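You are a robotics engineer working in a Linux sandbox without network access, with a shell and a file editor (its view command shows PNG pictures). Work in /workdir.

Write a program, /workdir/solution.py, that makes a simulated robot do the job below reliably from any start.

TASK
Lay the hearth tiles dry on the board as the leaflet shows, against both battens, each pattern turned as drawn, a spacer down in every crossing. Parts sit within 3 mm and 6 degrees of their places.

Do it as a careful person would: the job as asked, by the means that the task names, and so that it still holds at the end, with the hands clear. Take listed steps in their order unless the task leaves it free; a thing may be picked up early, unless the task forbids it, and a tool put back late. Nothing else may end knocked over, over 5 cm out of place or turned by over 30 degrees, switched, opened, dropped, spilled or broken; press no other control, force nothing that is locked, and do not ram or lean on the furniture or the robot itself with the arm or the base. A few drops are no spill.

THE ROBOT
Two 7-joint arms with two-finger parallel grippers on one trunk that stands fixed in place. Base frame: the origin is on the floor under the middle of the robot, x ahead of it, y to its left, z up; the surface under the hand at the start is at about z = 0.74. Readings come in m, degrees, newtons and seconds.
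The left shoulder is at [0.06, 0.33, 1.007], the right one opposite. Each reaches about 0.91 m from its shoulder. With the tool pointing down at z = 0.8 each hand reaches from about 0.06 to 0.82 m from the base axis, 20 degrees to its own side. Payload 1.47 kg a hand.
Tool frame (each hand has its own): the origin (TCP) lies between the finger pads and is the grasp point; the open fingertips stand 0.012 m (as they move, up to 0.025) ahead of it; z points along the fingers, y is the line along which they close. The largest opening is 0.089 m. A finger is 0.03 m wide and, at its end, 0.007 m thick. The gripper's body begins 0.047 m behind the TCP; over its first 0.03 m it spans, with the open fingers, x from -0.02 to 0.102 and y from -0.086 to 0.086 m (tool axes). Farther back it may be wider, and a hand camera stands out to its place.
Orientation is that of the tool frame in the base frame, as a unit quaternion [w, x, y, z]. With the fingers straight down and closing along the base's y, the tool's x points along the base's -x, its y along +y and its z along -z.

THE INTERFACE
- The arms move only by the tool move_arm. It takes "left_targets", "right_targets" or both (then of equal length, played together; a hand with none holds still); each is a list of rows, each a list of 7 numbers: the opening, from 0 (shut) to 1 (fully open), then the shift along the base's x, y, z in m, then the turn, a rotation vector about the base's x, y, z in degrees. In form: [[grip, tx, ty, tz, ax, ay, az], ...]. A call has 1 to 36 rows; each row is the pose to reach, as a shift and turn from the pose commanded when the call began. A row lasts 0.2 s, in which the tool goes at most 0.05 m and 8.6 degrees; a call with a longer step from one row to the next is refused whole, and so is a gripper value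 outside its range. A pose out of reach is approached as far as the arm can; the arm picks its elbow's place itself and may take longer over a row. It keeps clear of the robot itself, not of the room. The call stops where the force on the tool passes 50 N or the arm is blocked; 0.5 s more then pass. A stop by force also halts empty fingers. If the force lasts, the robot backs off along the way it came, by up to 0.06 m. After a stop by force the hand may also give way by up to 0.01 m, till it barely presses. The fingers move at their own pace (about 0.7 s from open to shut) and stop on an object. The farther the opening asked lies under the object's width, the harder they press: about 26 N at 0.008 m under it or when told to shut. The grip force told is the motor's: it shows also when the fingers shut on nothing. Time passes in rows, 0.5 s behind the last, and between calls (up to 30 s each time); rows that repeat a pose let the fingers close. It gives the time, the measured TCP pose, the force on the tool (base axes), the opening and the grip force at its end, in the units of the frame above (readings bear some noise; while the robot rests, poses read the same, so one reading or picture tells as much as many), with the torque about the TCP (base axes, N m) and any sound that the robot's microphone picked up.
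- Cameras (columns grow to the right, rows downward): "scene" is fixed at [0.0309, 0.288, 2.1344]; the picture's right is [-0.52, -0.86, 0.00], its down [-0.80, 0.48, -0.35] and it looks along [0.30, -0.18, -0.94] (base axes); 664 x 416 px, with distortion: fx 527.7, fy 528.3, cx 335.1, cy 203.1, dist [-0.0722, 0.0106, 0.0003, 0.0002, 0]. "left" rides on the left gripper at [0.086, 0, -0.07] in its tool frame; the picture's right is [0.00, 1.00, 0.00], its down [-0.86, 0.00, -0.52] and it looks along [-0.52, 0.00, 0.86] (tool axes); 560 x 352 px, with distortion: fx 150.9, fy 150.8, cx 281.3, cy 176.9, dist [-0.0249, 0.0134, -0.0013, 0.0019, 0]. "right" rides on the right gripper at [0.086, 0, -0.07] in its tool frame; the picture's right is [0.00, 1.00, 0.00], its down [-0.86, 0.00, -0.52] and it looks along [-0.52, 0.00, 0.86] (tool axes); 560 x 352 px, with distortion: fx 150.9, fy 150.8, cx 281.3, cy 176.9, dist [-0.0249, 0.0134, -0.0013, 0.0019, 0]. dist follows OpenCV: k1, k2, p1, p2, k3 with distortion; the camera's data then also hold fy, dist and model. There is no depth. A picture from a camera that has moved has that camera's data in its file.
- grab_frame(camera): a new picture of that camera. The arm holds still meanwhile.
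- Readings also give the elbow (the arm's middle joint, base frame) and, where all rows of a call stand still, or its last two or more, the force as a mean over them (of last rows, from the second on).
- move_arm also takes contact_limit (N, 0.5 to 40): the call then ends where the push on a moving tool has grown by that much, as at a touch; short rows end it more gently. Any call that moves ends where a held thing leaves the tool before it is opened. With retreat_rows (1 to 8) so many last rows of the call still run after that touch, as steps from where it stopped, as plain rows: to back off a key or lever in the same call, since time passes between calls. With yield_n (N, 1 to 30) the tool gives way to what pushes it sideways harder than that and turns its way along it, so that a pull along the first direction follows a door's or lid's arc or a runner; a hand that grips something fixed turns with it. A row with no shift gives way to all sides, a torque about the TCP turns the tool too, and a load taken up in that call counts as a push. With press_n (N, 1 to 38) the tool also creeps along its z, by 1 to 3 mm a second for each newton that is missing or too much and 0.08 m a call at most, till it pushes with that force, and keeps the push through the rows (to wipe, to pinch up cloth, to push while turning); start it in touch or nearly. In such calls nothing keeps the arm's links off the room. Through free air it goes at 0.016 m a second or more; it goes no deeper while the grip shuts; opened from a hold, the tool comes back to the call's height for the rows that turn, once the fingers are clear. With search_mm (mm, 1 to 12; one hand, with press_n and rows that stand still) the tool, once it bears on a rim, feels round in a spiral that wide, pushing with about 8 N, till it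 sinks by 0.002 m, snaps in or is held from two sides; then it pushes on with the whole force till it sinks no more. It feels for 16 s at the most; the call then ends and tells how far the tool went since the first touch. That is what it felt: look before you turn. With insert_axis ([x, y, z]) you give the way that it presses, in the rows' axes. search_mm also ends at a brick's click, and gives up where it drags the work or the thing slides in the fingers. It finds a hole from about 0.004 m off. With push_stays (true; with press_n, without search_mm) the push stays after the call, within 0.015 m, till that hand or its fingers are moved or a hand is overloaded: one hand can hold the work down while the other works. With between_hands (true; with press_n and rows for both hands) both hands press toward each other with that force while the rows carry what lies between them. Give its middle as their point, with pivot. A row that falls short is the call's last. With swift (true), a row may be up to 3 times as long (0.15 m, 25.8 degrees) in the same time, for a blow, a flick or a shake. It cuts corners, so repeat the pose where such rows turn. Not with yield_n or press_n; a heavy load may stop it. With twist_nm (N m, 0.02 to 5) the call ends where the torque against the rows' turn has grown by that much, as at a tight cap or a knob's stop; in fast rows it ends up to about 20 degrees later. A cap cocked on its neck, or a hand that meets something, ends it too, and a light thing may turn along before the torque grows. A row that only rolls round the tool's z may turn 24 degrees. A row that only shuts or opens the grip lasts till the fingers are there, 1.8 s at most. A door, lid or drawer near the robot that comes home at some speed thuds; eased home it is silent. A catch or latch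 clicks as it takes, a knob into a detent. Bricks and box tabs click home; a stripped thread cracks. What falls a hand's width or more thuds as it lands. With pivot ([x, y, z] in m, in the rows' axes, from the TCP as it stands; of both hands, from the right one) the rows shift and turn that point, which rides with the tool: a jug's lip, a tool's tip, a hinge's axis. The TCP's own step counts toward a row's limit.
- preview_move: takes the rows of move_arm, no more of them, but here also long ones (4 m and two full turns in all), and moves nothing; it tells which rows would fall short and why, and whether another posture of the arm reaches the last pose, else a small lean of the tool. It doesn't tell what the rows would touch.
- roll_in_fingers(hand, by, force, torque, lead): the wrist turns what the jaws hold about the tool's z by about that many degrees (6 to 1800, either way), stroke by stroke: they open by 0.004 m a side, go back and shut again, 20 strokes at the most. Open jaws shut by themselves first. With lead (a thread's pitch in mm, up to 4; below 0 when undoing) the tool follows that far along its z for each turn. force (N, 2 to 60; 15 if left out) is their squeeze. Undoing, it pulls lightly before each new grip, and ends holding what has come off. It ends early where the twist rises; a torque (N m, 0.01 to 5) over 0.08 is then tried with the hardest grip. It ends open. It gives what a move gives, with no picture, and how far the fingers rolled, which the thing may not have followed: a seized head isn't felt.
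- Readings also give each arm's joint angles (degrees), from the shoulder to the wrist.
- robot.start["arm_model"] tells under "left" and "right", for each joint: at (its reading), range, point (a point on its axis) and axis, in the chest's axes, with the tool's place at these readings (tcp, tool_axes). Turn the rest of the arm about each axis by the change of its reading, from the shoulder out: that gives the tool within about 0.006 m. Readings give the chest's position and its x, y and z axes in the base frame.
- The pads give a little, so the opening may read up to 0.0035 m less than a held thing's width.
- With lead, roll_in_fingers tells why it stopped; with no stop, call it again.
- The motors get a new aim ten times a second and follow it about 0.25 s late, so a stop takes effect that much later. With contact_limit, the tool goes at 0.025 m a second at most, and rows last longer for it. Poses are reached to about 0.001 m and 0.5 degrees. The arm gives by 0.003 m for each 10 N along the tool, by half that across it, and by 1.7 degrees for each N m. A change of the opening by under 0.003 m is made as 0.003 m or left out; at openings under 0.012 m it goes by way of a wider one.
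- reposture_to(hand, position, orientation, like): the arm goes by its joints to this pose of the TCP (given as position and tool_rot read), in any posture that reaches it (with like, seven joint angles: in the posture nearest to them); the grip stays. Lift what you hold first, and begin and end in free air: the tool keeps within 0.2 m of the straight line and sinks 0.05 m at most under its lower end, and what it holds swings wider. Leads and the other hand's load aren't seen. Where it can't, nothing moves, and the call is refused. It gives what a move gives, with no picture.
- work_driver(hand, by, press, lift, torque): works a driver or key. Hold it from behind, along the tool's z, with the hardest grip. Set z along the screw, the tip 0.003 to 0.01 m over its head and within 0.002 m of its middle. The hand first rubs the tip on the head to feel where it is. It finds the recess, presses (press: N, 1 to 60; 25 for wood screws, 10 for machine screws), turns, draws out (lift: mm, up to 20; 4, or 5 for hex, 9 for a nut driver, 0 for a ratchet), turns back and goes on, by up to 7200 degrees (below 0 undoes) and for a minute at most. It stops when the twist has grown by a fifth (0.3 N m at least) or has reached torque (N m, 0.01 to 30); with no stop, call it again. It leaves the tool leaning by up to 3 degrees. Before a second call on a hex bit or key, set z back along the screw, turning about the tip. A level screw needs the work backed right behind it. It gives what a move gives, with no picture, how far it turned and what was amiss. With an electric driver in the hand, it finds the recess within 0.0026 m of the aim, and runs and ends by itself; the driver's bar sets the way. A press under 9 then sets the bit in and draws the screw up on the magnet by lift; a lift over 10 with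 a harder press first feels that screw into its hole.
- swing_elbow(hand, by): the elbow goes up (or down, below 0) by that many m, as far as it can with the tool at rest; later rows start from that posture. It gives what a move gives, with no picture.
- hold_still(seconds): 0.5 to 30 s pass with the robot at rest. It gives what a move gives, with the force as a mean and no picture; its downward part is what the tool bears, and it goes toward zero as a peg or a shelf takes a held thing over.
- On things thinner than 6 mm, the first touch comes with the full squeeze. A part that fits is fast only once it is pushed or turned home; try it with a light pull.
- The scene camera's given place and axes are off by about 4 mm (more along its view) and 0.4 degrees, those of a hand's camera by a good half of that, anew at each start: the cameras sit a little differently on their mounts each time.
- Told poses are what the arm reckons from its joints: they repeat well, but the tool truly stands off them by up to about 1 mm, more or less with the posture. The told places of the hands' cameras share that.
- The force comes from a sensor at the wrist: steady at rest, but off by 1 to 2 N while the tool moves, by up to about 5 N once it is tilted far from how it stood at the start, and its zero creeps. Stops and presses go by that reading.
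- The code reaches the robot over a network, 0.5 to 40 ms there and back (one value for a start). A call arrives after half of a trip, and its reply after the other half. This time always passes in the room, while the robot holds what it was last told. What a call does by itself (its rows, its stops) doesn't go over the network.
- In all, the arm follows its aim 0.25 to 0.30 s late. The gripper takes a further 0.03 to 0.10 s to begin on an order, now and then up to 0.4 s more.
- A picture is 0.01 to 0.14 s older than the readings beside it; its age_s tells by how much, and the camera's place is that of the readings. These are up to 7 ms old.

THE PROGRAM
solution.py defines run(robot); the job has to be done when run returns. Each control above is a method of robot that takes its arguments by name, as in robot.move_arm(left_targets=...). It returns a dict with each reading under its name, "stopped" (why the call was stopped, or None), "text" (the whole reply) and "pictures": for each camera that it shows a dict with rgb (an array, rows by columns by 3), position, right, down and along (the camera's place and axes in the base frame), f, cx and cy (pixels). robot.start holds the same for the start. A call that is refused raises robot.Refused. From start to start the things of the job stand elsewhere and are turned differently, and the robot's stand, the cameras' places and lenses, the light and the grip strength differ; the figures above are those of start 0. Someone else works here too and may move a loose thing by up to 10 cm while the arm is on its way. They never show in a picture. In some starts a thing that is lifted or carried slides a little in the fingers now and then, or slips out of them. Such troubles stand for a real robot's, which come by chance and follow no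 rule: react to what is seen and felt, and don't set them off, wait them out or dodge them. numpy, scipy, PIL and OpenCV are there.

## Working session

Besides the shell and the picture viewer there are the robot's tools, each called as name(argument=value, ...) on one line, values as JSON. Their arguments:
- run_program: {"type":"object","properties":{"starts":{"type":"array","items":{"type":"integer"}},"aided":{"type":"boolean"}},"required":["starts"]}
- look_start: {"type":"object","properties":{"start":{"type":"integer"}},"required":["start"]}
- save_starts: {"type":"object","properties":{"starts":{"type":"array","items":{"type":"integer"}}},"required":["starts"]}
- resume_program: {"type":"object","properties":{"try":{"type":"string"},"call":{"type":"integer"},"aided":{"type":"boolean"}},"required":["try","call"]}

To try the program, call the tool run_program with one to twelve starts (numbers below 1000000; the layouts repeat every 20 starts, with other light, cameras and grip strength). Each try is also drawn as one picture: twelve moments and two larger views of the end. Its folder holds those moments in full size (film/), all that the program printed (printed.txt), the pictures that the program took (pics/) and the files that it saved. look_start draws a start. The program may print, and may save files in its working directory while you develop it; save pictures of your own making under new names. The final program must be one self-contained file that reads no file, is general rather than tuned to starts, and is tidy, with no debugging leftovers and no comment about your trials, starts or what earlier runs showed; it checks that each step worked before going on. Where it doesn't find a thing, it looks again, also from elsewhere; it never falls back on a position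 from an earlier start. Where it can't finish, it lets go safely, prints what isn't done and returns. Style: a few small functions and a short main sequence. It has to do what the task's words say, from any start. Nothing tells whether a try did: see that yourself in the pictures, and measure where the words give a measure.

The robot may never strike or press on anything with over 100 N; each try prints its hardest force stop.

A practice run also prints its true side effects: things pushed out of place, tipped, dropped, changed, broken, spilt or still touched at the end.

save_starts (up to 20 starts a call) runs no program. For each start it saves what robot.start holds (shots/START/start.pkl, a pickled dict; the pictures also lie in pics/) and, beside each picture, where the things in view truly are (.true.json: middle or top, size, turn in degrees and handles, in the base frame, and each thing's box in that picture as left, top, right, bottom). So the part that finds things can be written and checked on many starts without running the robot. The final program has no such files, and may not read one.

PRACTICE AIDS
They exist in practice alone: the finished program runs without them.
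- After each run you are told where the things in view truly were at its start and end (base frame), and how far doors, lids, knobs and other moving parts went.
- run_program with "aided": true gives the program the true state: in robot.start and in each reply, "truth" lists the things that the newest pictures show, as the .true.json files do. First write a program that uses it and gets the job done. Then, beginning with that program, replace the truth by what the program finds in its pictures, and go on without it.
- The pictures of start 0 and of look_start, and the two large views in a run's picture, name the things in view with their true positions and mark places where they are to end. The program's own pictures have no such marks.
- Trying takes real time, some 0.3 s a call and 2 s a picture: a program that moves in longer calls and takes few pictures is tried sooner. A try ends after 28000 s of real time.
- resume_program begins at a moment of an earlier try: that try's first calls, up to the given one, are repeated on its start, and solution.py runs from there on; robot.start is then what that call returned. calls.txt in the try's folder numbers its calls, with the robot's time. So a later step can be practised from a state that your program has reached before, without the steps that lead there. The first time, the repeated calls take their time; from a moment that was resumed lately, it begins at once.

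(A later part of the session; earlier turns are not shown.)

```bash
cd /workdir && sed -n 420,830p solution.py
```

```text
def edge_profiles(view, outline, pose, span):
    """The strength of the picture's edges across each row of an outline, at the offsets in span."""
    points, normals = to_world(pose, outline[:, :2]), turned(outline[:, 3:], pose[2])
    grid = (points[:, None, None] + normals[:, None, None] * span[:, None, None]
            + turned(normals, 90)[:, None, None] * np.linspace(-2.5, 2.5, 5)[:, None])
    grid = at_height(grid, outline[:, 2, None, None]).reshape(len(outline), -1, 3)
    colours, seen = view.sample(view.rgb, grid)
    colours = colours.reshape(len(outline), len(span), -1, 3).mean(2)
    slope = ndimage.gaussian_filter1d(colours, 0.5 / (span[1] - span[0]), axis=1, order=1)
    return np.linalg.norm(slope, axis=-1), seen.all(1)


def lever(outline):
    """How far each row of an outline moves across itself for each unit of (x, y, yaw)."""
    arm = turned(outline[:, :2], 90) * np.pi / 180
    return np.c_[outline[:, 3:], (arm * outline[:, 3:]).sum(1)]


def snap(view, outline, pose, shift, turn):
    """The pose within that shift and turn at which an outline lies on the strongest edges."""
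    arms = lever(outline)
    reach = np.max(shift) + turn * abs(arms[:, 2]).max() + 1
    span = np.arange(-reach, reach, 0.25)
    strength, seen = edge_profiles(view, outline, pose, span)
    strength = np.sqrt(strength)
    shifts = [np.arange(-most, most + 0.1, 0.5) for most in np.broadcast_to(shift, 2)]
    tries = np.stack(np.meshgrid(*shifts, np.linspace(-turn, turn, 21)), -1).reshape(-1, 3)
    score = -1e-3 * np.linalg.norm(tries, axis=1)
    for arm, row in zip(arms[seen], strength[seen]):
        score += np.interp(tries @ arm, span, row)
    return compose(pose, tries[score.argmax()])


def trace(view, outline, pose, reach):
    """The pixel of the edge within reach of each row of an outline; its weight is 0 if none."""
    span = np.arange(-reach, reach + 0.1, 0.15)
    strength, seen = edge_profiles(view, outline, pose, span)
    peak = (strength * np.exp(-(span / reach) ** 2)).argmax(1).clip(2, len(span) - 3)
    window = peak[:, None] + np.arange(-2, 3)
    curve = np.polyfit(span[:5] - span[2], np.take_along_axis(strength, window, 1).T, 2)
    vertex = -curve[1] / np.minimum(2 * curve[0], -1e-6)
    found = seen & (abs(vertex) < 0.6) & (curve[2] > 0.25)
    offset = np.where(found, span[peak] + vertex, 0)[:, None]
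    points = at_height(to_world(pose, outline[:, :2] + outline[:, 3:] * offset), outline[:, 2])
    uv = view.pixels(points)[0]
    aside = view.pixels(points + at_height(turned(outline[:, 3:], pose[2]), 0.0))[0]
    return Trace(outline, uv, found * np.minimum(np.linalg.norm(aside - uv, axis=1), 1.0), seen)


def gaps(view, traced, pose, swell=0.0):
    """How far the traced edges lie off the outline at this pose, weighted."""
    rows = traced.outline
    points = to_local(pose, view.on_plane(traced.uv, rows[:, 2]))
    return (((points - rows[:, :2]) * rows[:, 3:]).sum(1) - swell) * traced.weights


def support(traced, errors):
    """The share of an outline's visible rows that have an edge where they should."""
    return ((traced.weights > 0) & (abs(errors) < 0.5)).sum() / max(traced.seen.sum(), 8)


def fit(view, outline, pose, shift, turn):
    """The pose near this one at which an outline shows, and its support."""
    pose = snap(view, outline, pose, shift, turn)
    traced = trace(view, outline, pose, 2.4)
    best = optimize.least_squares(
        lambda d: np.r_[gaps(view, traced, pose + d[:3], d[3]), d * [0.1, 0.1, 0.1, 1.0]],
        np.zeros(4), loss='soft_l1', f_scale=0.2)
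    return pose + best.x[:3], support(traced, best.fun[:-4])


def slab_shows(view, rows, board):
    """Whether each open side of the slab that is in view has grey within and wood without."""
    points = to_world(board, rows[:, None, :2] + rows[:, None, 3:] * np.array([[-4], [4]]))
    points = at_height(points, SLAB)
    tones, seen = view.sample(view.tones, points)
    steps = (tones[:, 0, :2] - tones[:, 1, :2]) @ GREY[:2] / np.dot(GREY[:2], GREY[:2])
    sharp = seen.all(1) & (np.linalg.norm(np.diff(view.pixels(points)[0], axis=1)[:, 0], axis=1) > 3)
    sides = [steps[sharp & (rows[:, 3:] @ heading(angle) > 0.5)] for angle in (0, 270)]
    return all(np.median(side) > 0.2 for side in sides if len(side) > 5)


def calibrate(views, poses):
    """The camera's mount at which its views agree best on a rosette tile seen at these poses, and what gap is left."""
    def errors(guess):
        for view in views:
            view.remount(guess[:6])
        return [gaps(view, traced, np.r_[guess[6:], pose[2]]) for view, traced, pose in zip(views, traces, poses)]

    poses = [compose(pose, (26, 0, 0)) for pose in poses]
    traces = [trace(view, ROSETTE, fit(view, ROSETTE, pose, 3, 0)[0], 2.4) for view, pose in zip(views, poses)]
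    guess = optimize.least_squares(lambda g: np.concatenate(errors(g) + [g[:3] / 10, g[3:6]]),
                                   np.r_[np.zeros(6), poses[0][:2]], loss='soft_l1', f_scale=0.3).x
    return guess[:6], max(np.median(abs(error)) for error in errors(guess))


BOARD_OUTLINE = board_outline()
ROSETTE = np.array([(*radius * heading(way), TABLE + 11, *heading(way))
                    for radius, count in ((13.5, 9), (23, 15)) for way in np.linspace(105, 255, count)])


# ---------------------------------------------------------------- hands
# A stance is the TCP's (x, y, z, yaw, lean, roll). At yaw 0 the camera is on the robot's side of
# the fingers, which close along y; a lean swings the fingertips away from the camera.

CAMERA = np.array([86.0, 0.0, -70.0])
HULL = np.array([(x, y, z) for xs, half, z in (((-15, 15), 45, 25), ((-20, 102), 86, -47), ((-45, 120), 86, -130))
                 for x in np.linspace(*xs, 3) for y in (-half, 0, half)])
PAD, KNUCKLE = 6.45, 13.0  # a finger's thickness at its tip, and from 8 mm above that
CRUISE, LADEN = 820.0, 833.0  # the TCP's heights for crossing the board, empty and with a part


def tool_axes(stance):
    (c, s), (u, v), (p, q) = map(heading, stance[3:])
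    return np.array([[-c * u, -s, c * v], [-s * u, c, s * v], [-v, 0, -u]]) @ [[1, 0, 0], [0, p, -q], [0, q, p]]


def stance_of(position, axes):
    yaw, roll = np.arctan2(-axes[1, 0], -axes[0, 0]), np.arctan2(-axes[2, 1], -axes[2, 2])
    return np.r_[position, np.degrees([yaw, np.arcsin(-axes[2, 0].clip(-1, 1)), roll])]


def tip_length(opening):
    return np.interp(opening, (0, 12, 52, 62, 89), (25, 25.5, 23.3, 21.2, 13))


def tips_at(xy, z, yaw, lean, opening):
    """The stance that has the fingertips at xy and their lowest corner at height z."""
    ahead, down = heading(lean)[::-1] * tip_length(opening)
    corner = 12 * abs(np.sin(np.radians(lean)))
    return np.r_[xy - ahead * heading(yaw), z + down + corner, yaw, lean, 0]


def raised(stance, by):
    return stance + (0, 0, by, 0, 0, 0)


def finger_prints(stance, opening):
    """Points on the fingertips, and on the knuckles above them."""
    tip, gap = tip_length(opening), opening / 2
    return np.array([(x, y * side, z) for x in np.linspace(-15, 15, 5) for side in (-1, 1) for y, z in (
        (gap, tip), (gap + PAD, tip), (gap + KNUCKLE, tip - 8))]) @ tool_axes(stance).T + stance[:3]


class Hand:
    def __init__(self, robot, name):
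        self.robot, self.name, self.side = robot, name, 1 if name == 'left' else -1
        self.shoulder = np.array([60.0, 330.0 * self.side, 1007.0])
        self.home = np.array([330.0, 420.0 * self.side, 990.0, 60.0 * self.side, 0.0, 0.0])
        self.mount, self.rise, self.asked = np.zeros(6), 0.0, 89.0
        self.stopped = self.tangled = False
        self.board = self.evidence = None
        self.read(robot.start, 1)

    def read(self, reply, trust):
        """Take in a reply, and draw the aim that share of the way toward the measured pose."""
        w, x, y, z = reply[self.name + '_tool_rot']
        turn = Rotation.from_quat([x, y, z, w])
        self.position = 1000 * np.array(reply[self.name + '_position']) - (0, 0, self.rise)
        self.opening = 1000 * reply[self.name + '_opening']
        self.joints = reply[self.name + '_joint angles']
        if trust == 1:
            self.aim, self.turn = self.position, turn
        self.aim = self.aim + trust * (self.position - self.aim)
        self.turn = Rotation.from_rotvec(trust * (turn * self.turn.inv()).as_rotvec()) * self.turn

    @property
    def stance(self):
        return stance_of(self.aim, self.turn.as_matrix())

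    @property
    def holds(self):
        return self.opening > self.asked + 4

    @property
    def wound_up(self):
        """Whether the arm has left the kind of posture that it was gauged in, or is near a joint's limit."""
        return self.tangled or abs(self.joints[0]) > 125 or abs(self.joints[2]) > 90

    def fingertips(self):
        return self.position + tip_length(self.opening) * self.turn.as_matrix()[:, 2]

    def call(self, control, **arguments):
        try:
            return getattr(self.robot, control)(**arguments)
        except self.robot.Refused as refusal:
            raise Trouble(f'the robot refused a call ({refusal})') from refusal

    def bearing(self, point):
        return np.degrees(np.arctan2(point[1] - self.shoulder[1], point[0] - self.shoulder[0]))

    def wrist(self, stance):
        """The wrist's angle; it cannot pass through 0."""
        return self.side * (stance[3] - self.bearing(stance)) % 360

    def hub(self, stance):
        """Where the wrist is, from the shoulder."""
        return stance[:3] - 247 * tool_axes(stance)[:, 2] - self.shoulder

    def strain(self, stance):
        """A cost that grows toward the limits of the arm."""
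        hub = self.hub(stance)
        far, near = np.linalg.norm(hub), np.linalg.norm(hub[:2])
        return (np.interp(far, (650, 705, 720), (0, 3, 100)) + np.interp(near, (130, 160, 260), (100, 4, 0))
                + np.interp(abs(self.wrist(stance) - 180), (150, 163, 170), (0, 1, 100))
                + np.interp(-self.side * stance[1], (30, 230, 330), (0, 5, 40)) + np.hypot(*stance[4:]) / 5)

    def path(self, stances, step):
        """Stances at most a row apart that lead through these."""
        rows = [self.stance]
        for goal in stances:
            last, goal = rows[-1], np.array(goal, float)
            goal[3] = (last[3] + self.side * (self.wrist(goal) - self.wrist(last))
                       + self.bearing(goal) - self.bearing(last))
            count = max(np.linalg.norm((goal - last)[:3]) / step, abs(goal - last)[3:].sum() / 8.3)
            rows += [*np.linspace(last, goal, int(count) + 2)[1:], goal]
        return rows[1:]

    def run_rows(self, rows, **options):
        """Play one call's stances; False if the hand did not get to the last."""
        turns = Rotation.from_matrix([tool_axes(row) for row in rows]) * self.turn.inv()
        targets = np.c_[np.full(len(rows), self.asked / 89), (np.array(rows)[:, :3] - self.aim) / 1000,
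                        turns.as_rotvec(degrees=True)]
        reply = self.call('move_arm', **{self.name + '_targets': targets.tolist()}, **options)
        self.aim, self.turn = rows[-1][:3], turns[-1] * self.turn
        pressed = np.linalg.norm(reply[self.name + '_contact_force']) > 10
        self.stopped = bool(reply['stopped'] or pressed)
        self.read(reply, 0 if pressed else 0.3)
        arrived = not self.stopped and np.linalg.norm(self.position - rows[-1][:3]) < 3
        if reply['stopped'] or not (arrived or pressed):
            self.read(reply, 1)
        return arrived

    def feel(self, *stances, step=40, opening=None, **options):
        """Move through these stances, catching up once if the arm lags; False if it was stopped."""
        if opening is not None:
            self.asked = opening
        rows = self.path(stances, step)
        while rows:
            count = 36 if np.ptp([row[3] for row in [self.stance] + rows[:36]]) < 160 else 20
            batch, rows = rows[:count], rows[count:]
            if not self.run_rows(batch, **options):
                if self.stopped or not self.run_rows(self.path(batch[-1:], step)[:20], **options):
                    self.tangled |= not self.stopped
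                    return False
        return True

    def move(self, *stances, **options):
        """Move through these stances; if something is in the way, go back a little the way it came."""
        way, held = np.array([self.stance] + self.path(stances, 15)), self.holds
        if self.feel(*stances, **options):
            return
        if held and not self.holds:
            raise Trouble(f'a part slipped from the {self.name} hand')
        if not self.stopped:
            raise Blocked(f'the {self.name} hand fell short')
        off = way - self.stance
        reached = (np.linalg.norm(off[:, :3], axis=1) + abs(wrap(off[:, 3]))).argmin()
        self.feel(*way[max(0, reached - 5):max(1, reached)][::-1], step=15)
        raise Blocked(f'the {self.name} hand met something')

    def touch(self, stance, margin):
        """Feel down to a stance and that margin beyond; gives how far above it the hand was stopped."""
        free = self.feel(raised(stance, -margin), step=0.9, contact_limit=3)
        return -np.inf if free else self.position[2] - stance[2]

    def set_fingers(self, opening):
        self.asked = min(opening, 89)
        reply = self.call('move_arm', **{self.name + '_targets': [[self.asked / 89] + [0] * 6] * 3})
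        self.read(reply, 0)

    def unfold(self):
        """Take up the posture that leaves the wrist its whole range, if the arm can."""
        x, y, z, w = Rotation.from_matrix(tool_axes(self.home)).as_quat()
        with suppress(Trouble):
            self.read(self.call('reposture_to', hand=self.name, position=(self.home[:3] / 1000).tolist(),
                                orientation=[w, x, y, z], like=[30, -20, -20, 125, -10, 75, -115]), 1)
            self.tangled = False

    def view(self):
        return View(self.call('grab_frame', camera=self.name)['pictures'][self.name], self.mount, self.rise)


# ---------------------------------------------------------------- the work place

LEANS = (0, 6, -6, 12, -12, 20, -20)
FIELD = (180, -560), (900, 720)
FIXTURE_RIM, FIXTURE_TOP = 42, TABLE + 100  # room for a box's wooden holder, which looks like the table
# Each as the wrist's turn, the tile's place beside and ahead of the camera, and the camera's height.
GAUGE_VIEWS = [(45, 0, 0, 1000), (45, 70, 0, 890), (90, -70, 45, 890), (135, 0, 0, 890), (180, 70, 45, 890),
               (180, 0, 0, 1000), (225, -70, 0, 890), (270, 0, 55, 890), (315, 0, 0, 890)]


def part_matches(plan, kind, yaws, leeway):
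    shape = KINDS[kind]
    return plan.matches(lambda points: draw_part(kind, points),
                        np.hypot(*shape.half) + 8, yaws, shape.shade, shape.worst + leeway)


def find_parts(plan, kinds, step, leeway=0.0):
    """The parts of these kinds that a plan shows, the surest first."""
    found = [(misfit, Part(kind, pose)) for kind in kinds for misfit, pose in part_matches(
        plan, kind, np.arange(0, KINDS[kind].symmetry, step / 2 if kind == 'strip' else step), leeway)]
    parts = []
    for _, part in sorted(found, key=lambda match: match[0]):
        if all(outside(KINDS[other.kind].half, to_local(other.pose, part.pose[:2])) > 8 for other in parts):
            parts.append(part)
    return parts


def large(mask, width):
    """What is left of a mask where it is at least that many cells wide."""
    return cv2.morphologyEx(mask.astype('u1'), cv2.MORPH_OPEN, np.ones((width, width), 'u1')) > 0


def blobs(mask, step):
    """The labels of those patches of a mask that are much larger than a part; 0 elsewhere."""
    labels = ndimage.label(large(mask, 5))[0]
    return labels * (np.bincount(labels.ravel())[labels] * step ** 2 > 6500)


class Site:
    """The two hands, and what is known of the table. Laid parts have their pose in the board's frame."""

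    def __init__(self, robot):
        self.hands = [Hand(robot, 'right'), Hand(robot, 'left')]
        self.hand = self.hands[0]
        self.table = self.room = self.taken = self.landed = self.lost = None
        self.loose, self.laid, self.spots, self.failed, self.blanks, self.fixtures = [], [], [], [], [], []

    @property
    def board(self):
        """The board's pose as the hand at work has it; the two arms reckon a little differently."""
        return self.hand.board

    # ---- getting about

    def headroom(self, stance):
        """How far the gripper keeps from the things that lean back, like the leaflet."""
        if self.room is None:
            return 100.0
        points = stance[:3] + HULL @ tool_axes(stance).T
        points[:, 0] -= 0.45 * (points[:, 2] - TABLE)
        return ndimage.map_coordinates(self.room, ((points[:, :2] - FIELD[0]) / 2).T, order=0, mode='nearest').min()

    def sideroom(self, stance):
        """How far the gripper keeps from the fixtures that stand upright beside the work."""
        points = stance[:3] + HULL @ tool_axes(stance).T
        return min((np.maximum(outside(half, to_local(pose, points[:, :2])), 2 * (points[:, 2] - top)).min()
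                    for pose, half, top in self.fixtures), default=100.0)

    def to_edge(self, points):
        """How far points keep from the table's edge."""
        return -outside(self.table[1], to_local(self.table[0], points))

    def in_base(self, part):
        """A part on the board with its pose in the base frame."""
        return part._replace(pose=compose(self.board, part.pose))

    def parts(self):
        """All known parts, in the base frame."""
        return self.loose + [self.in_base(part) for part in self.laid]

    def forget(self, part):
        """Strike the loose part that lies at this one's place off the list."""
        self.loose = [other for other in self.loose if np.linalg.norm(middle_of(other) - middle_of(part)) > 8]

    def letdowns(self, part):
        """How often a part that was seen at this place turned out not to be there."""
        return sum(np.linalg.norm(part.pose[:2] - spot) < 12 for spot in self.blanks)

    def blocks(self, but=None):
        """The table, the board and all parts but one, each as pose, half sizes and top."""
        blocks = [(compose(self.board, np.array(pose)), half, top) for pose, half, top in GROUND_BLOCKS]
        for part in self.parts():
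            if part is not but:
                half = KNOB if part.kind == 'spacer' and part.base == SEAT else KINDS[part.kind].half
                blocks.append((part.pose, half, part.base + KINDS[part.kind].height))
        return blocks

    def clearance(self, points, but=None):
        """How far points keep from the blocks; height counts threefold."""
        return min(np.maximum(outside(half, to_local(pose, points[:, :2])), 3 * (points[:, 2] - top)).min()
                   for pose, half, top in self.blocks(but))

    def setbacks(self, hand, stance):
        """How often a hand has failed at about this stance."""
        return sum(name == hand.name and np.linalg.norm(old[:3] - stance[:3]) < 40
                   and abs(wrap(old[3] - stance[3])) < 40 for name, old in self.failed)

    def cost(self, hand, stance):
        return (hand.strain(stance) + np.interp(self.headroom(stance), (0, 8, 35), (30, 5, 0))
                + np.interp(self.sideroom(stance), (-60, 0, 8, 35), (90, 30, 5, 0)) + 6 * self.setbacks(hand, stance))

    def travel(self, hand, goal, opening=None, height=CRUISE, step=40):
        """Rise, cross at that height, drawing back from tall things as needed, and come down to goal."""
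        if hand is not self.hand:
            self.draw_back()
            self.hand = hand
        start = hand.stance
        ends = [raised(end, max(0, height - end[2])) for end in (start, goal)]

        def route(back):
            lane = max(start[0], goal[0]) - back
            way = [ends[0], *(np.r_[min(end[0], lane), end[1:]] for end in ends), ends[1], goal]
            return [b for a, b in zip([start] + way, way) if abs(b - a).max() > 0.01] or [goal]

        def worst(back):
            return max(self.cost(hand, row) for row in hand.path(route(back), 40)) + back / 60
```

```bash
cd /workdir && sed -n 830,1230p solution.py
```

```text
            return max(self.cost(hand, row) for row in hand.path(route(back), 40)) + back / 60

        way = route(min(range(0, 200, 40), key=worst))
        try:
            if start[2] < height - 1 and opening not in (None, hand.asked):
                hand.move(way.pop(0))
            hand.move(*way or [goal], opening=opening, step=step)
        except Blocked:
            self.failed.append((hand.name, goal))
            raise

    def draw_back(self):
        """Take the hand at work to its own side, and unfold its arm there."""
        hand = self.hand
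        with suppress(Trouble):
            self.travel(hand, hand.home)
        if hand.position[2] < 900:
            hand.feel(raised(hand.stance, 930 - hand.position[2]), step=5, contact_limit=5)
        if hand.position[2] > 850:
            hand.unfold()
        if np.linalg.norm(hand.position - hand.home[:3]) > 60:
            raise Trouble(f'the {hand.name} hand does not get clear')

    def look(self, hand, point, yaw, height=890, lead=0, opening=None, aside=0):
        """A view from over point, at about that yaw, with the point lead toward the fingers."""
        if hand is self.hand and hand.wound_up and not hand.holds:
            self.draw_back()
        stances = [np.r_[point + turned((CAMERA[0] - lead, aside), yaw + by), height + CAMERA[2], yaw + by, 0, 0]
                   for by in range(-180, 180, 15)]
        self.travel(hand, min(stances, key=lambda s: self.cost(hand, s) + abs(s[3] - yaw) / 45), opening)
        return hand.view()

    # ---- the board

    def board_edges(self, view):
        """The rows of the board's outline that show in a view, of the sides that show fairly well."""
        rows = BOARD_OUTLINE
        share = (SLAB + 11 - rows[:, 2:3]) / (view.eye[2] - rows[:, 2:3])
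        over = rows[:, :2] + share * (to_local(self.board, view.eye[:2]) - rows[:, :2])
        shown = view.pixels(at_height(to_world(self.board, rows[:, :2]), rows[:, 2]))[1]
        for part in filter(None, self.laid + [self.landed]):
            shown &= outside(KINDS[part.kind].half, to_local(part.pose, over)) > 7
        return rows[shown & ((rows[:, 3:] @ rows[shown, 3:].T > 0.5).sum(1) >= 6)]

    def find_board(self, views):
        """Find the board anywhere at first, later within a push of where it was."""
        plan = Plan(views, *FIELD, SLAB, 4)
        plan.tones = board_marks(plan.tones)
        known = self.board is not None
        yaws = self.board[2] + np.arange(-30, 31, 3) if known else np.arange(0, 360, 3)
        fits = []
        for misfit, middle in plan.matches(draw_board, 190, yaws, 1, 0.45):
            if len(fits) < 4 and not (known and np.linalg.norm(to_local(self.board, middle[:2]) - BOARD_MIDDLE) > 150):
                view = min(views, key=lambda view: np.linalg.norm(view.eye[:2] - middle[:2]))
                board, agreed = fit(view, BOARD_OUTLINE, compose(middle, np.r_[-BOARD_MIDDLE, 0]), 6, 2.5)
                fits.append((misfit + (1 - agreed) / 2, board))
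        doubt, board = min(fits, key=lambda found: found[0], default=(1, None))
        if doubt > 0.55:
            raise Trouble('the board is not to be seen')
        for hand in self.hands:
            hand.board, hand.evidence = board, np.eye(3)

    def look_for_board(self, hand):
        middle = to_world(self.board, BOARD_MIDDLE)
        self.find_board([self.look(hand, middle + (0, y * hand.side), 90 * hand.side, 990) for y in (-80, 60)])

    def board_in(self, view):
        """The board's pose in a close view; None if it is not about where it was."""
        rows = self.board_edges(view)
        if len(rows):
            board, agreed = fit(view, rows, self.board, 2, 0.6)
            if agreed > 0.65 and slab_shows(view, rows, board):
                return board
        return None

    def look_at_work(self, hand, point, yaw, lead=0, opening=None, height=890):
        """A view from over a point of the board, which also keeps the board's pose up to date."""
        for _ in range(2):
            view = self.look(hand, to_world(self.board, point), yaw, height, lead, opening)
            board = self.board_in(view)
            if board is not None:
                rows = self.board_edges(view)
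                distances = np.linalg.norm(at_height(to_world(board, rows[:, :2]), SLAB) - view.eye, axis=1)
                arms = lever(rows) * (200 / distances[:, None]) ** 2
                hand.evidence = 0.6 * hand.evidence + arms.T @ arms + np.eye(3)
                change = np.linalg.solve(hand.evidence, arms.T @ arms @ relative(hand.board, board))
                hand.board = compose(hand.board, change)
                return view
            self.look_for_board(hand)
        raise Trouble('the board is not to be made out')

    def gauge_height(self, hand):
        """Find by touch how far the hand's told height is off."""
        self.look_for_board(hand)
        middle = to_world(self.board, BOARD_MIDDLE)
        bearing = hand.bearing(middle)
        spot = tips_at(middle - 45 * heading(bearing), SLAB, bearing + 90 * hand.side, 0, 0)
        self.travel(hand, raised(spot, 12), 0)
        rise = hand.touch(spot, 6)
        if abs(rise) > 4:
            raise Trouble('the board is not to be felt')
        hand.rise, hand.aim = hand.rise + rise, hand.aim - (0, 0, rise)

    def gauge_camera(self, hand):
        """Find the camera's mount from views all round a rosette tile."""
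        spot = min((part.pose[:2] for part in self.loose if part.kind == 'blue'), default=None,
                   key=lambda spot: np.linalg.norm(spot - hand.shoulder[:2]))
        if spot is None:
            raise Trouble('no rosette tile is to be seen')
        views, poses = [], []
        for turn, aside, lead, height in GAUGE_VIEWS:
            views.append(self.look(hand, spot, hand.bearing(spot) + turn * hand.side, height, lead, aside=aside))
            found = find_parts(Plan(views[-1:], spot - 60, spot + 60, TABLE + 11, 1.5), ['blue'], 7.5, 0.15)
            if not found:
                raise Trouble('the rosette tile is gone')
            poses.append(found[0].pose)
        mount, doubt = calibrate(views, poses)
        if doubt > 1.2:
            raise Trouble('the views of the rosette tile disagree')
        hand.mount = mount

    # ---- the table

    def map_table(self, plan):
        """Note the leaflets and fixtures that a plan shows; gives the mask of the table that they leave free."""
        wood = large(plan.seen & (np.linalg.norm(plan.tones[..., :2], axis=-1) < 0.13), 15)
        middle, size, yaw = cv2.minAreaRect(plan.xy[wood].astype('f4'))
        self.table = np.r_[middle, yaw], np.array(size) / 2
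        free = (self.to_edge(plan.xy) > 4) & (outside(BOARD_HALF, to_local(self.board, plan.xy) - BOARD_MIDDLE) > 4)
        tall = np.maximum.accumulate(blobs(free & (plan.tones[..., 1] < -0.1), plan.step) > 0)
        self.room = ndimage.distance_transform_edt(~tall) * plan.step
        boxes = blobs(tall & (plan.tones[..., 1] < -0.45), plan.step)
        spans = [plan.xy[boxes == label] for label in np.unique(boxes)[1:]]
        self.fixtures = [(np.r_[(span.min(0) + span.max(0)) / 2, 0], np.ptp(span, axis=0) / 2 + FIXTURE_RIM,
                          FIXTURE_TOP) for span in spans]
        return free & plan.seen & ~tall

    def survey(self):
        """Sweep the table with both hands for the board, the loose parts and what stands tall."""
        xs = [490] if self.board is None else to_world(self.board, BOARD_MIDDLE)[0] + np.array([-140, 30])
        spots = [*((x, 330, 90) for x in xs), (xs[-1], 380, 180), *((x, 70, 90) for x in xs[::-1])]
        views = [self.look(hand, np.array([x, y * hand.side]), yaw * hand.side, 1030)
                 for hand in sorted(self.hands, key=lambda hand: hand is not self.hand) for x, y, yaw in spots]
        self.find_board(views)
        plan = Plan(views, *FIELD, TABLE + 11)
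        free = self.map_table(plan) & (np.linalg.norm(plan.xy - to_world(self.board, BOARD_MIDDLE), axis=-1) < 580)
        parts = [part for part in find_parts(plan, KINDS, 10, 0.25)
                 if free[tuple(np.round((part.pose[:2] - FIELD[0]) / plan.step).astype(int))]]
        parts.sort(key=self.letdowns)
        missing = Counter(kind for kind, _ in leaflet()) - Counter(part.kind for part in self.laid)
        self.loose = [part for kind in missing for part in [p for p in parts if p.kind == kind][:missing[kind]]]


def measure(view, kind, pose, base, shift, turn):
    """The exact pose of a part that stands on base near that pose, and the support for it."""
    top = base + KINDS[kind].height
    half, foot = KNOB if kind == 'spacer' else KINDS[kind].half, top if kind in ('spacer', 'strip') else base
    for reach in ((shift, turn), (1.5, 2)):
        pose, agreed = fit(view, box_outline(half, pose, foot, top, view.eye), pose, *reach)
    return pose, agreed


def locate(site, view, part):
    """A part on the board as a view shows it, if it lies near its pose and is turned much like it."""
    world, shape = compose(site.board, part.pose), KINDS[part.kind]
    if part.kind == 'strip':
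        pose = measure(view, 'strip', world, SLAB, (15, 6), 8)[0]
        face = to_world(pose, mesh(*(np.arange(3 - half, half - 2, 2) for half in shape.half)))
        tones, seen = view.sample(view.tones, at_height(face, SLAB + shape.height))
        found = [pose] if np.mean(seen & (tones[..., 2] < -0.4)) > 0.85 else []
    else:
        plan = Plan([view], world[:2] - 62, world[:2] + 62, part.base + shape.height, 0.6)
        joints = [side for side in range(0, 360, 90) if part.kind != 'spacer' and site.clearance(
            at_height(to_world(world, [heading(side) * 43]), SLAB + 3)) < 4]
        matches = detail_matches(plan, part.kind, world[2] + np.arange(-12, 12.1, 1.2), joints=joints)
        matches.sort(key=lambda match: match[0] + np.linalg.norm(match[1][:2] - world[:2]) / 100)
        found = [pose for _, pose in matches if np.linalg.norm(pose[:2] - world[:2]) < 20]
    return part._replace(pose=relative(site.board, found[0])) if found else None


def inspect(site, hand, part, yaw):
    """Look closely at a part on the table; gives it as it lies now."""
    kind, shape = part.kind, KINDS[part.kind]
    for _ in range(3):
        view = site.look(hand, part.pose[:2], yaw, lead=max(0, shape.half[0] - 26), opening=grip_width(kind) + 10)
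        plan = Plan([view], part.pose[:2] - 150, part.pose[:2] + 150, TABLE + shape.height, 1.5)
        seen = min((other for other in find_parts(plan, [kind], 7.5)
                    if outside(BOARD_HALF, to_local(site.board, other.pose[:2]) - BOARD_MIDDLE) > 0),
                   default=None, key=lambda other: np.linalg.norm(other.pose[:2] - part.pose[:2]))
        site.forget(part)
        if seen is None:
            break
        pose, agreed = measure(view, kind, seen.pose, TABLE, 4, 8)
        moved, part = np.linalg.norm(pose[:2] - part.pose[:2]), Part(kind, pose)
        site.forget(part)
        site.loose.append(part)
        if moved < (4 if kind == 'spacer' else 12) and agreed > 0.5:
            return part
    site.blanks.append(part.pose[:2])
    site.lost = seen and part
    raise Trouble(f'no {kind} part lies where one was seen')


def look_for(site, kind, spot, yaw):
    """A stray part of a kind as three views of a spot show it to lie; None if they show none."""
    known = [part for part in site.parts() if part.kind == kind]
    aside, height = (110, 895) if kind == 'spacer' else (70, 940)
    views = [site.look(site.hand, spot, yaw, height, 25, 70, side * aside) for side in (-1, 1, 0)]
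    lies = spacer_lies(views, spot, known) if kind == 'spacer' else face_lies(views, kind, spot, site.blocks())
    return cheapest([(KINDS[kind].stray, None)] + [
        (misfit + 0.07 * site.letdowns(part), part) for misfit, part in lies
        if all(np.linalg.norm((middle_of(part) - middle_of(other))[:2]) > 12 for other in known)])[1]


def find_lost(site):
    """Look for the part that has strayed, where it was and then round about; gives it as it has come to lie."""
    hand, kind, spot = site.hand, site.lost.kind, site.lost.pose[:2]
    site.loose = [part for part in site.loose if part is not site.lost]
    site.lost, yaw = None, hand.stance[3]
    for spot in [spot, spot, *(spot + 80 * heading(way) for way in range(0, 360, 72))]:
        with suppress(Trouble):
            part = look_for(site, kind, spot, yaw)
            if part and np.linalg.norm(part.pose[:2] - spot) > 35:
                part = look_for(site, kind, part.pose[:2], yaw)
            if part:
                upright = np.hypot(*part.tilt) < (10 if kind == 'spacer' else 1)
                site.lost = part._replace(tilt=(0.0, 0.0)) if upright else part
                site.loose.append(site.lost)
                return site.lost
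        yaw = hand.stance[3] + 70 * np.sign(180 - hand.wrist(hand.stance)) * hand.side
    raise Trouble(f'the {kind} part is not to be seen where it was')


# ---------------------------------------------------------------- taking and putting down

Grip = namedtuple('Grip', 'kind quarter lean lands')


def grip_width(kind):
    return 2 * (KNOB if kind == 'spacer' else KINDS[kind].half)[1]


def quarters(kind):
    """The turns of the hand, from a part's yaw, at which it can be gripped."""
    return range(0, 360, 180 if kind == 'strip' else 90)


def grip_stance(grip, part, lift=0):
    """The stance for a grip on a part, or that much off it square to the part's face."""
    depth = 15.5 if grip.kind == 'spacer' else 3.5
    level = tips_at(np.zeros(2), depth + lift, part.pose[2] + grip.quarter, grip.lean, grip_width(grip.kind))
    turn = tilting(part.tilt)
    return stance_of(turn @ level[:3] + (*part.pose[:2], part.base), turn @ tool_axes(level))


def put_stance(site, grip):
    return grip_stance(grip, Part(grip.kind, compose(site.board, grip.lands), SEAT if grip.kind == 'spacer' else SLAB))


def landing(kind, place, quarter):
    """Where a part is put down: short of its place, with room for the finger on the inner side."""
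    if kind == 'spacer':
        return place
    closing = abs(heading(place[2] + quarter + 90)) > 0.5
    return place + np.r_[np.where(closing, 16, 8) * (1, -1), 0]


def finger_room(site, take, part, width):
    return min(site.clearance(finger_prints(take, width + 10), part), site.sideroom(take))


def take_cost(site, hand, take, part, width):
    return site.cost(hand, take) + np.interp(finger_room(site, take, part, width), (-5, 1, 4, 10), (40, 10, 2, 0))


def grips(site, hand, part, place):
    """(cost, grip) for each way of moving a part to a place."""
    kind = part.kind
    for quarter in quarters(kind):
        for lean in LEANS:
            take = grip_stance(Grip(kind, quarter, lean, None), part)
            cost = take_cost(site, hand, take, part, grip_width(kind))
            for twist in range(0, 360, KINDS[kind].symmetry):
                grip = Grip(kind, quarter, lean, landing(kind, place + (0, 0, twist), quarter))
                put = put_stance(site, grip)
                effort = np.linalg.norm(put[:2] - take[:2]) / 100 + abs(hand.wrist(put) - hand.wrist(take)) / 180
                yield cost + site.cost(hand, put) + effort, grip


def cheapest(ways):
    return min(ways, key=lambda way: way[0])


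def rolled(hand, kind):
    """Whether the hand holds a strip that lay on its side."""
    return kind == 'strip' and abs(hand.opening - KINDS[kind].height) < 1.5


def grasp(site, hand, part, take, above, width, slack=2.5):
    """Come down from above and close the fingers on a part, which is to read as that wide."""
    site.lost = part
    site.travel(hand, above, width + 10)
    if not hand.feel(take, step=3, contact_limit=5) and hand.position[2] > take[2] + 2.5:
        site.failed.append((hand.name, take))
        raise Trouble(f'the fingers met something beside the {part.kind} part')
    hand.set_fingers(max(2, width - slack - 7.5))
    if abs(hand.opening - width) > slack and not rolled(hand, part.kind):
        site.failed.append((hand.name, take))
        site.blanks.append(part.pose[:2])
        hand.set_fingers(hand.opening + 10 if hand.holds else width + 10)
        raise Trouble(f'the {part.kind} part is not in the grip')
    site.forget(part)
    site.taken = take


def drag(site, hand, part, shift):
    """Slide a part with the shut fingertips pressed on its middle."""
    def cost(spot):
        room = site.clearance(finger_prints(raised(spot, 2), 0), part)
        return site.cost(hand, spot) + 4 * max(0, 5 - room) + abs(wrap(spot[3] - hand.stance[3])) / 180

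    top = on_part(part, np.zeros(2), KINDS[part.kind].height)
    spot = min((tips_at(top[:2], top[2], hand.stance[3] + by, lean, 0)
                for by in range(0, 360, 30) for lean in LEANS), key=cost)
    site.travel(hand, raised(spot, 25), 0)
    if not -8 < hand.touch(spot, 8) < 15:
        raise Trouble(f'the {part.kind} part is not to be felt')
    start = raised(hand.stance, -2)
    end = start + np.r_[shift * (1 + 0.4 / np.linalg.norm(shift)), 0, 0, 0, 0]
    hand.move(start, step=3)
    hand.feel(end, end, step=3, contact_limit=12)
    hand.move(raised(hand.stance, 12), step=6)


def make_room(site, hand, part):
    """Slide a hemmed-in tile or strip to where the fingers get at it."""
    shape, width = KINDS[part.kind], grip_width(part.kind)
    rim = on_part(part, mesh(*(np.linspace(-half, half, 9) for half in shape.half)).reshape(-1, 2), shape.height / 2)
    takes = [grip_stance(Grip(part.kind, quarter, 0, None), part) for quarter in quarters(part.kind)]

    def merit(shift):
        way = np.concatenate([rim + share * shift for share in np.linspace(0.2, 1, 5)])
        room = min(8, max(finger_room(site, take + np.r_[shift, 0, 0, 0], part, width) for take in takes))
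        risk = 10 * max(0, 1 - site.clearance(way, part)) + max(0, 25 - site.to_edge((rim + shift)[:, :2]).min())
        return room - risk - abs(np.linalg.norm(shift) - 20) / 15

    shift = max((length * np.r_[heading(way), 0] for way in range(0, 360, 15) for length in (8, 16, 26, 40)), key=merit)
    site.lost = part
    drag(site, hand, part, shift[:2])
    site.forget(part)
    site.lost = part._replace(pose=part.pose + shift)


def sideways_cost(site, hand, put, part):
    """The cost of a stance at any lean: the arm should not be cramped, and needs room behind the gripper."""
    hull = at_height((put[:3] + HULL @ tool_axes(put).T)[:, :2], TABLE + 15)
    hull[:9, 2] = TABLE + 4
    hub, wrist = hand.hub(put), put - np.r_[150 * tool_axes(put)[:, 2], 0, 0, 0]
    room = min(site.clearance(hull, part), site.headroom(wrist) - 20, site.sideroom(wrist) - 20)
    cramp = np.maximum(0, [(400 - np.linalg.norm(hub)) / 2, 190 - hub[0], abs(hand.wrist(put) - 135) - 40]).sum() / 5
    brink = max(0, 80 - site.to_edge(put[:2])) / 5
    return site.cost(hand, put) - abs(put[4]) / 5 + 2 * max(0, 10 - room) + cramp + brink + hull[:, 0].mean() / 100


def free_spot(site, hand, part, lean):
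    """(cost, stance) for putting a spacer down at that lean where another part has lain."""
    puts = [tips_at(spot, TABLE + 15.5, yaw, lean, 12) for spot in site.spots for yaw in range(0, 360, 20)]
    return cheapest((sideways_cost(site, hand, put, part) + np.linalg.norm(put[:2] - part.pose[:2]) / 150, put)
                    for put in puts)


def knob_takes(part):
    """The ways of taking a fallen spacer by its knob, each as stance, width and the lean that stands it up."""
    ground = max(TABLE, min(on_part(part, piece[:, :2], piece[:, 2])[:, 2].min() for piece in SPACER_PIECES))
    on_side = tilting(part.tilt)[2, 2] < 0.6
    if on_side:  # however it has rolled, the fingers are to close level
        part = part._replace(pose=np.r_[part.pose[:2], np.degrees(np.arctan2(part.tilt[1], part.tilt[0]))])
    for quarter in quarters('spacer'):
        for lean in (20, 0, -20, -45, -70, -88):
            take = grip_stance(Grip('spacer', quarter, lean, None), part)
            if tool_axes(take)[2, 2] < -0.89:
                rise = max(-3 if on_side else 1.5, ground + 1.4 - finger_prints(take, 22)[:, 2].min())
                yield raised(take, rise), 12, max(lean, -70)


def pinches(part):
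    """The ways of pinching a spacer from above, however it lies; one on its head is put down leaning, to tip over."""
    depth, width = (4, 28) if any(part.tilt) else (-2.5, 14)
    middle, lean = middle_of(part), -55 if tilting(part.tilt)[2, 2] < -0.7 else 0
    return [(tips_at(middle[:2] + ahead * heading(yaw), middle[2] - depth, yaw, 0, width), width, lean)
            for yaw in range(0, 360, 20) for ahead in (0, -8, 8)]


def rescue(site, part, attempt):
    """Move a fallen or hemmed-in spacer to a free spot of the table, standing it up if its knob can be got at."""
    ways = [(0, *way) for way in knob_takes(part) if any(part.tilt)]
    ways += [(12 + 6 * attempt + np.linalg.norm(way[0][:2] - middle_of(part)[:2]) / 4, *way) for way in pinches(part)]
    puts = {(hand, lean): free_spot(site, hand, part, lean) for hand in site.hands for lean in {way[3] for way in ways}}
    _, hand, take, width, lean = cheapest(
        (extra + take_cost(site, hand, take, part, width) + puts[hand, lean][0], hand, take, width, lean)
        for hand in site.hands for extra, take, width, lean in ways)
```

```bash
cd /workdir && sed -n 1230,1700p solution.py
```

```text
        for hand in site.hands for extra, take, width, lean in ways)
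    put = puts[hand, lean][1]
    grasp(site, hand, part, take, raised(take, 30), width, slack=0.6 * width)
    site.travel(hand, raised(put, 20), height=LADEN, step=20)
    hand.touch(put, 13)
    hand.set_fingers(hand.opening + 20)
    site.taken, site.lost, hand.tangled = None, Part('spacer', np.r_[hand.fingertips()[:2], 0]), True


def roll_back(site, grip):
    """Set a strip that lay on its side on a free spot of the table, and tip it over with one finger."""
    def put_cost(put):
        room = site.clearance(at_height(to_world(put[[0, 1, 3]], sweep), TABLE + 4))
        return site.cost(hand, put) + 5 * max(0, 5 - room) - back * heading(put[3] + 90) @ (middle - put[:2]) / 100

    hand, middle = site.hand, to_world(site.board, BOARD_MIDDLE)
    # It has rolled away from the board, so it is tipped back toward it.
    back = np.sign(tool_axes(site.taken)[:2, 1] @ (middle - site.taken[:2]))
    sweep = mesh(range(-60, 61, 10), back * np.arange(-60, 91, 10)).reshape(-1, 2)
    put = min((tips_at(spot, TABLE + 3.5, yaw, grip.lean, 14)
               for spot in site.spots for yaw in range(0, 360, 20)), key=put_cost)
    carry(site, grip, raised(put, 20))
    hand.touch(put, 6)
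    hand.set_fingers(60)
    spot, way = hand.fingertips()[:2], back * heading(put[3] + 90)
    site.taken, site.lost = None, Part('strip', np.r_[spot + 20 * way, 0])
    hand.move(*(tips_at(spot + ahead * way, TABLE + 14, put[3], grip.lean, 60) for ahead in (-18, 50)), step=35)


def choose(site, kind, place):
    """The hand, part and grip for a place, after a close look: a part that has strayed, else the handiest."""
    parts = [find_lost(site)] if site.lost else [part for part in site.loose if part.kind == kind]
    if not parts:
        raise Trouble(f'no {kind} part is to be seen')
    _, grip, hand, part = cheapest((*cheapest(grips(site, hand, part, place)), hand, part)
                                   for part in parts for hand in site.hands)
    if not site.lost:
        part = inspect(site, hand, part, part.pose[2] + grip.quarter)
        _, grip = cheapest(grips(site, hand, part, place))
    return hand, part, grip


def pick(site, kind, place):
    """Pick up a part for a place, first making room or setting it upright if need be; gives the grip on it."""
    for attempt in range(5):
        hand, part, grip = choose(site, kind, place)
        take, width = grip_stance(grip, part), grip_width(kind)
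        hemmed_in = attempt < 2 and finger_room(site, take, part, width) < 4 * site.setbacks(hand, take) - 1
        if kind == 'spacer' and (hemmed_in or any(part.tilt)):
            rescue(site, part, attempt)
        elif hemmed_in:
            make_room(site, hand, part)
        elif max(hand.strain(take), hand.strain(put_stance(site, grip))) > 60:
            raise Trouble(f'the {kind} part is out of reach')
        else:
            grasp(site, hand, part, take, grip_stance(grip, part, 32), width)
            if any(part.tilt):
                hand.feel(raised(take, 16), grip_stance(grip, part._replace(tilt=(0, 0)), 22), step=10)
            if not rolled(hand, kind):
                return grip
            roll_back(site, grip)
    raise Trouble(f'the {kind} part does not stay upright')


def carry(site, grip, goal):
    """Take the part in the hand to goal, just clear of all that stands on the table and the board."""
    tallest = SEAT + 26 if any(part.kind == 'spacer' for part in site.laid) else TABLE + 26
    site.travel(site.hand, goal, height=grip_stance(grip, Part(grip.kind, np.zeros(3), tallest + 8))[2], step=20)
    if not site.hand.holds:
        raise Trouble(f'the {grip.kind} part slipped from the fingers')


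def set_down(site, grip):
    """Carry the part in the hand to where it is to land, and let go of it there."""
    hand = site.hand
    carry(site, grip, raised(put_stance(site, grip), 20))
    view = hand.view()
    if site.board_in(view) is None:
        site.look_at_work(hand, grip.lands[:2], hand.stance[3])
        carry(site, grip, raised(put_stance(site, grip), 20))
    put = put_stance(site, grip)
    hand.feel(raised(put, 12), step=4, contact_limit=3)
    height = hand.touch(put, 5)
    if not (hand.holds and -5 < height < 10):
        raise Trouble(f'the {grip.kind} part did not come down on the board')
    hand.set_fingers(grip_width(grip.kind) + 6)
    site.landed, site.taken, site.lost = Part(grip.kind, grip.lands, SLAB), None, None


def free_hand(site):
    """After trouble, return what the hand holds to where it was, or note where it let a part slip."""
    hand = site.hand
    if site.taken is not None:
        if hand.holds:
            site.travel(hand, raised(site.taken, 25), height=LADEN, step=20)
            hand.touch(site.taken, 5)
            hand.set_fingers(hand.opening + 10)
        site.taken, site.lost = None, Part(site.lost.kind, np.r_[hand.fingertips()[:2], 0])


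# ---------------------------------------------------------------- laying

INWARD = np.array([[-1.0, 0.0], [0.0, 1.0]])
PECKS = sorted(((x, y) for x in (0, 0.8, -0.8, 1.6, -1.6, 2.4, -2.4) for y in (0, 0.7, -0.7, 1.4, -1.4)),
               key=lambda shift: np.hypot(shift[0], 1.3 * shift[1]))[:25]


def push_stance(site, part, place, axis, short, flip, lean):
    """The stance in which the shut fingers' back has a part that far short of its place along an axis."""
    half, height = KINDS[part.kind][:2]
    point = part.pose[:2] - INWARD[1 - axis] * max(0, 21 - half[1 - axis])
    point[axis] = place[axis]
    point -= INWARD[axis] * (half[axis] + PAD + short)
    return tips_at(to_world(site.board, point), SLAB + height - 6, site.board[2] + 90 * (1 - axis) + flip, lean, 0)


def look_at_part(site, hand, part, yaw=None):
    """A part on the board as it lies now, None if it is not there; seen at that yaw, else slantwise."""
    lead = max(0, KINDS[part.kind].half[0] - 26)
    slant = hand.stance[3] + wrap(site.board[2] + 45 - hand.stance[3], 90)
    looks = [(yaw, lead, 890), (slant, lead + 15, 920), (slant + 90, lead + 15, 920)]
    for yaw, lead, height in looks[yaw is None:]:
        view = site.look_at_work(hand, part.pose[:2], yaw, lead, 0, height)
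        seen = locate(site, view, part)
        if seen:
            return seen
    return None


def see_landed(site, hand, yaw=None):
    """Bring the pose of the part that is being laid up to date."""
    part = site.landed
    site.landed = look_at_part(site, hand, part, yaw)
    if not site.landed:
        site.lost = site.in_base(part)
        raise Trouble(f'the {part.kind} part is not where it was put down')
    return site.landed


def push(site, place, axis):
    """Push the landed part to its place along one of the board's axes."""
    ways = [(hand, flip, lean) for hand in site.hands for flip in (0, 180) for lean in LEANS]
    hand, *way = min(ways, key=lambda way: 3 * (way[0] is not site.hand) + site.cost(
        way[0], push_stance(site, site.landed, place, axis, 0, *way[1:])))
    part = see_landed(site, hand, push_stance(site, site.landed, place, axis, 0, *way)[3])
    half, turn = KINDS[part.kind].half, wrap(part.pose[2] - place[2], KINDS[part.kind].symmetry)
    short = INWARD[axis] @ (place - part.pose)[:2] + half[1 - axis] * abs(np.sin(np.radians(turn)))
    at_batten = abs(place[axis]) < half[axis] + 1
    start = push_stance(site, part, place, axis, max(short, 0) + 8, *way)
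    site.travel(hand, raised(start, 18), 0)
    hand.move(start, step=3, contact_limit=5)
    hand.feel(push_stance(site, part, place, axis, -0.6 * at_batten, *way), step=1.5, contact_limit=4)
    hand.move(start, raised(start, 20))
    part.pose[axis], part.pose[2] = place[axis], part.pose[2] - turn


def misplaced(part, place):
    """The shift that would bring a part to its place, and how far it is turned from it."""
    shift = (place - part.pose)[:2]
    if part.kind == 'strip':  # it butts against its neighbours, so it can only fall short
        shift = np.maximum(INWARD @ shift, 0) @ INWARD
    return shift, abs(wrap(part.pose[2] - place[2], KINDS[part.kind].symmetry))


def slide_on_board(site, part, shift):
    """Slide a part by that shift, but not so that it jams against a batten."""
    room = np.maximum(0, -INWARD @ part.pose[:2] - KINDS[part.kind].half - 0.4)
    shift = np.minimum(INWARD @ shift, room) @ INWARD
    if np.linalg.norm(shift) > 0.6:
        drag(site, site.hand, site.in_base(part), turned(shift, site.board[2]))


def lay_tile(site, kind, place):
    """Put a tile or strip down near its place and push it home, toward one batten, then the other."""
    if not site.landed:
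        set_down(site, pick(site, kind, place))
    axes = (0, 1)
    for leeway in (1.4, 1.7, 2.0, 2.4):
        for axis in axes:
            push(site, place, axis)
        part = see_landed(site, site.hand)
        shift, turn = misplaced(part, place)
        if turn < 3.5 and np.linalg.norm(shift) < leeway:
            site.laid.append(part._replace(pose=place))
            site.landed = None
            return
        axes = (0, 1) if turn >= 3.5 or kind == 'strip' else ()
        if not axes:
            slide_on_board(site, part, shift)
    raise Trouble(f'the {kind} part does not go home')


def find_crossing(site, hand, place, yaw):
    """The pose of the crossing of the joints at a spacer's place."""
    view = site.look_at_work(hand, place[:2], yaw, height=900)
    world = compose(site.board, place)
    plan = Plan([view], world[:2] - 36, world[:2] + 36, SLAB + 11, 0.3)
    plan.tones = detail(plan.tones, plan.step)
    for _, crossing in plan.matches(lambda points: draw_crossing(points, plan.step), 30, world[2:], 3, 0.6):
        if np.linalg.norm(crossing[:2] - world[:2]) < 5:
            return crossing
    return None


def insert(site, grip):
    """Try the spacer in the hand at and around its crossing, and let go of it if it sinks in."""
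    hand = site.hand
    carry(site, grip, raised(put_stance(site, grip), 35))
    crossing = find_crossing(site, hand, grip.lands, hand.stance[3])
    if crossing is None:
        return False
    seat = grip_stance(grip, Part('spacer', crossing, SEAT))
    carry(site, grip, raised(seat, 18))
    for shift in PECKS:
        put = seat + np.r_[turned(shift, seat[3]), 0, 0, 0, 0]
        hand.move(np.r_[hand.stance[:2], put[2] + 15, put[3:]], raised(put, 13), step=5)
        height = hand.touch(put, 3)
        if not hand.holds or height < -3:
            raise Trouble('the spacer has slid in the fingers')
        if height < 6:
            hand.set_fingers(22)
            site.taken, site.lost = None, None
            return True
    return False


def handiest(site, part):
    """The hand that gets at a laid part best."""
    spot = to_world(site.board, part.pose[:2])
    return min(site.hands, key=lambda hand: 2 * (hand is not site.hand) + site.cost(
        hand, tips_at(spot, SLAB + 11, 90 * hand.side, 0, 0)))


def open_crossing(site, place):
    """Slide back those of the four tiles at a crossing that reach into its joints."""
    for part in site.laid:
        away = np.sign((part.pose - place)[:2])
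        seen = np.linalg.norm((part.pose - place)[:2]) < 45 and look_at_part(site, handiest(site, part), part)
        if seen:
            shift = away * np.maximum(0, away * (part.pose - seen.pose)[:2] + 0.3)
            slide_on_board(site, seen, shift)


def set_spacer(site, kind, place):
    """Put a spacer into its crossing, see that it stands there, and feel that it is right down."""
    if not site.landed:
        if not insert(site, pick(site, kind, place)):
            free_hand(site)
            open_crossing(site, place)
            raise Trouble('the spacer does not go into its crossing')
        site.landed = Part(kind, place, SEAT)
    hand = site.hand
    yaw = hand.stance[3]
    part = see_landed(site, hand, yaw)
    knob = min((tips_at(to_world(site.board, part.pose[:2]), SEAT + 26, yaw, lean, 0) for lean in LEANS),
               key=lambda knob: site.cost(hand, knob))
    site.travel(hand, raised(knob, 15), 0)
    height = hand.touch(knob, 4)
    site.landed = None
    if abs(height) > 2.5 or np.linalg.norm(misplaced(part, place)[0]) > 4:
        site.lost = site.in_base(part)
        raise Trouble('the spacer is not down in its crossing')
    site.laid.append(part._replace(pose=place))


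def true_up(site, part):
    """Look at a laid part and slide it back if it has shifted; tells whether it lies as it should."""
    hand = handiest(site, part)
    for leeway in (1.9, 2.2, 2.8):
        seen = look_at_part(site, hand, part)
        if seen is None:
            return False
        shift, turn = misplaced(seen, part.pose)
        if part.kind == 'spacer':
            return np.linalg.norm(shift) < 4
        if np.linalg.norm(shift) < leeway:
            return turn < 6
        slide_on_board(site, seen, shift)
    return False


# ---------------------------------------------------------------- the job

def leaflet():
    """The leaflet's parts with their places on the board, in its order."""
    pitch = 52 + JOINT
    rows = [[('corner', 0), ('red', 0), ('red', 0), ('corner', -90)],
            [('star', 0), ('blue', 0), ('blue', 180), ('star', 0)],
            [('corner', 90), ('red', 0), ('red', 0), ('corner', 180)]]
    for r, row in enumerate(rows):
        for c, (kind, yaw) in enumerate(row):
            yield kind, np.array([26 + pitch * c, -26 - pitch * r, yaw])
        for c in range(1, 4) if r else ():
            yield 'spacer', np.array([pitch * c - JOINT / 2, JOINT / 2 - pitch * r, 0])
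    length, width = 2 * np.array(KINDS['strip'].half)
    for c in range(2):
        yield 'strip', np.array([length / 2 + (length + 1.5) * c, JOINT - 3 * pitch - width / 2 - 0.2, 0])


def persist(step, tries, mend=lambda: None):
    """Do a step, and after trouble mend things and do it anew."""
    for tries_left in reversed(range(tries)):
        try:
            if tries_left < tries - 1:
                mend()
            return step()
        except Trouble:
            if not tries_left:
                raise


def regroup(site):
    """Free the hand, and look over the table unless it is known about where the part is."""
    free_hand(site)
    if not site.lost and not site.landed:
        site.survey()


def get_ready(site):
    for hand in site.hands:
        hand.unfold()
    persist(site.survey, 3)
    for hand in site.hands[::-1]:
        persist(lambda: site.gauge_height(hand), 3)
        persist(lambda: site.gauge_camera(hand), 3, site.survey)
    persist(site.survey, 3)
    site.spots = [part.pose[:2] for part in site.loose]


def unlaid(site):
    return [(kind, place) for kind, place in leaflet() if not any((part.pose == place).all() for part in site.laid)]


def lay(site, kind, place):
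    step = set_spacer if kind == 'spacer' else lay_tile
    persist(lambda: step(site, kind, place), 10, lambda: regroup(site))


def lay_all(site):
    for kind, place in leaflet():
        lay(site, kind, place)


def check_all(site):
    """Look the work over, and set anew any spacer that has left its crossing."""
    for rounds_left in (2, 1, 0):
        faults = [part for part in site.laid if not persist(lambda: true_up(site, part), 3)]
        strays = [part for part in faults if part.kind == 'spacer']
        if not strays or not rounds_left:
            break
        site.laid = [part for part in site.laid if all(part is not stray for stray in strays)]
        for stray in strays:
            site.lost = site.in_base(stray)
            lay(site, stray.kind, stray.pose)
    for part in faults:
        print(f'Not done: the {part.kind} part at {part.pose[:2].round()} on the board is out of true.')


def stand_down(site):
    free_hand(site)
    site.draw_back()


def run(robot):
    site = Site(robot)
    try:
        get_ready(site)
        lay_all(site)
        check_all(site)
    except Trouble as trouble:
        left = [kind for kind, _ in unlaid(site)]
        print(f'Stopped, as {trouble}. Not done: {", ".join(left + ["the last check"])}.')
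    try:
        persist(lambda: stand_down(site), 3)
    except Trouble as trouble:
        print(f'The hands are not drawn back, as {trouble}.')
```

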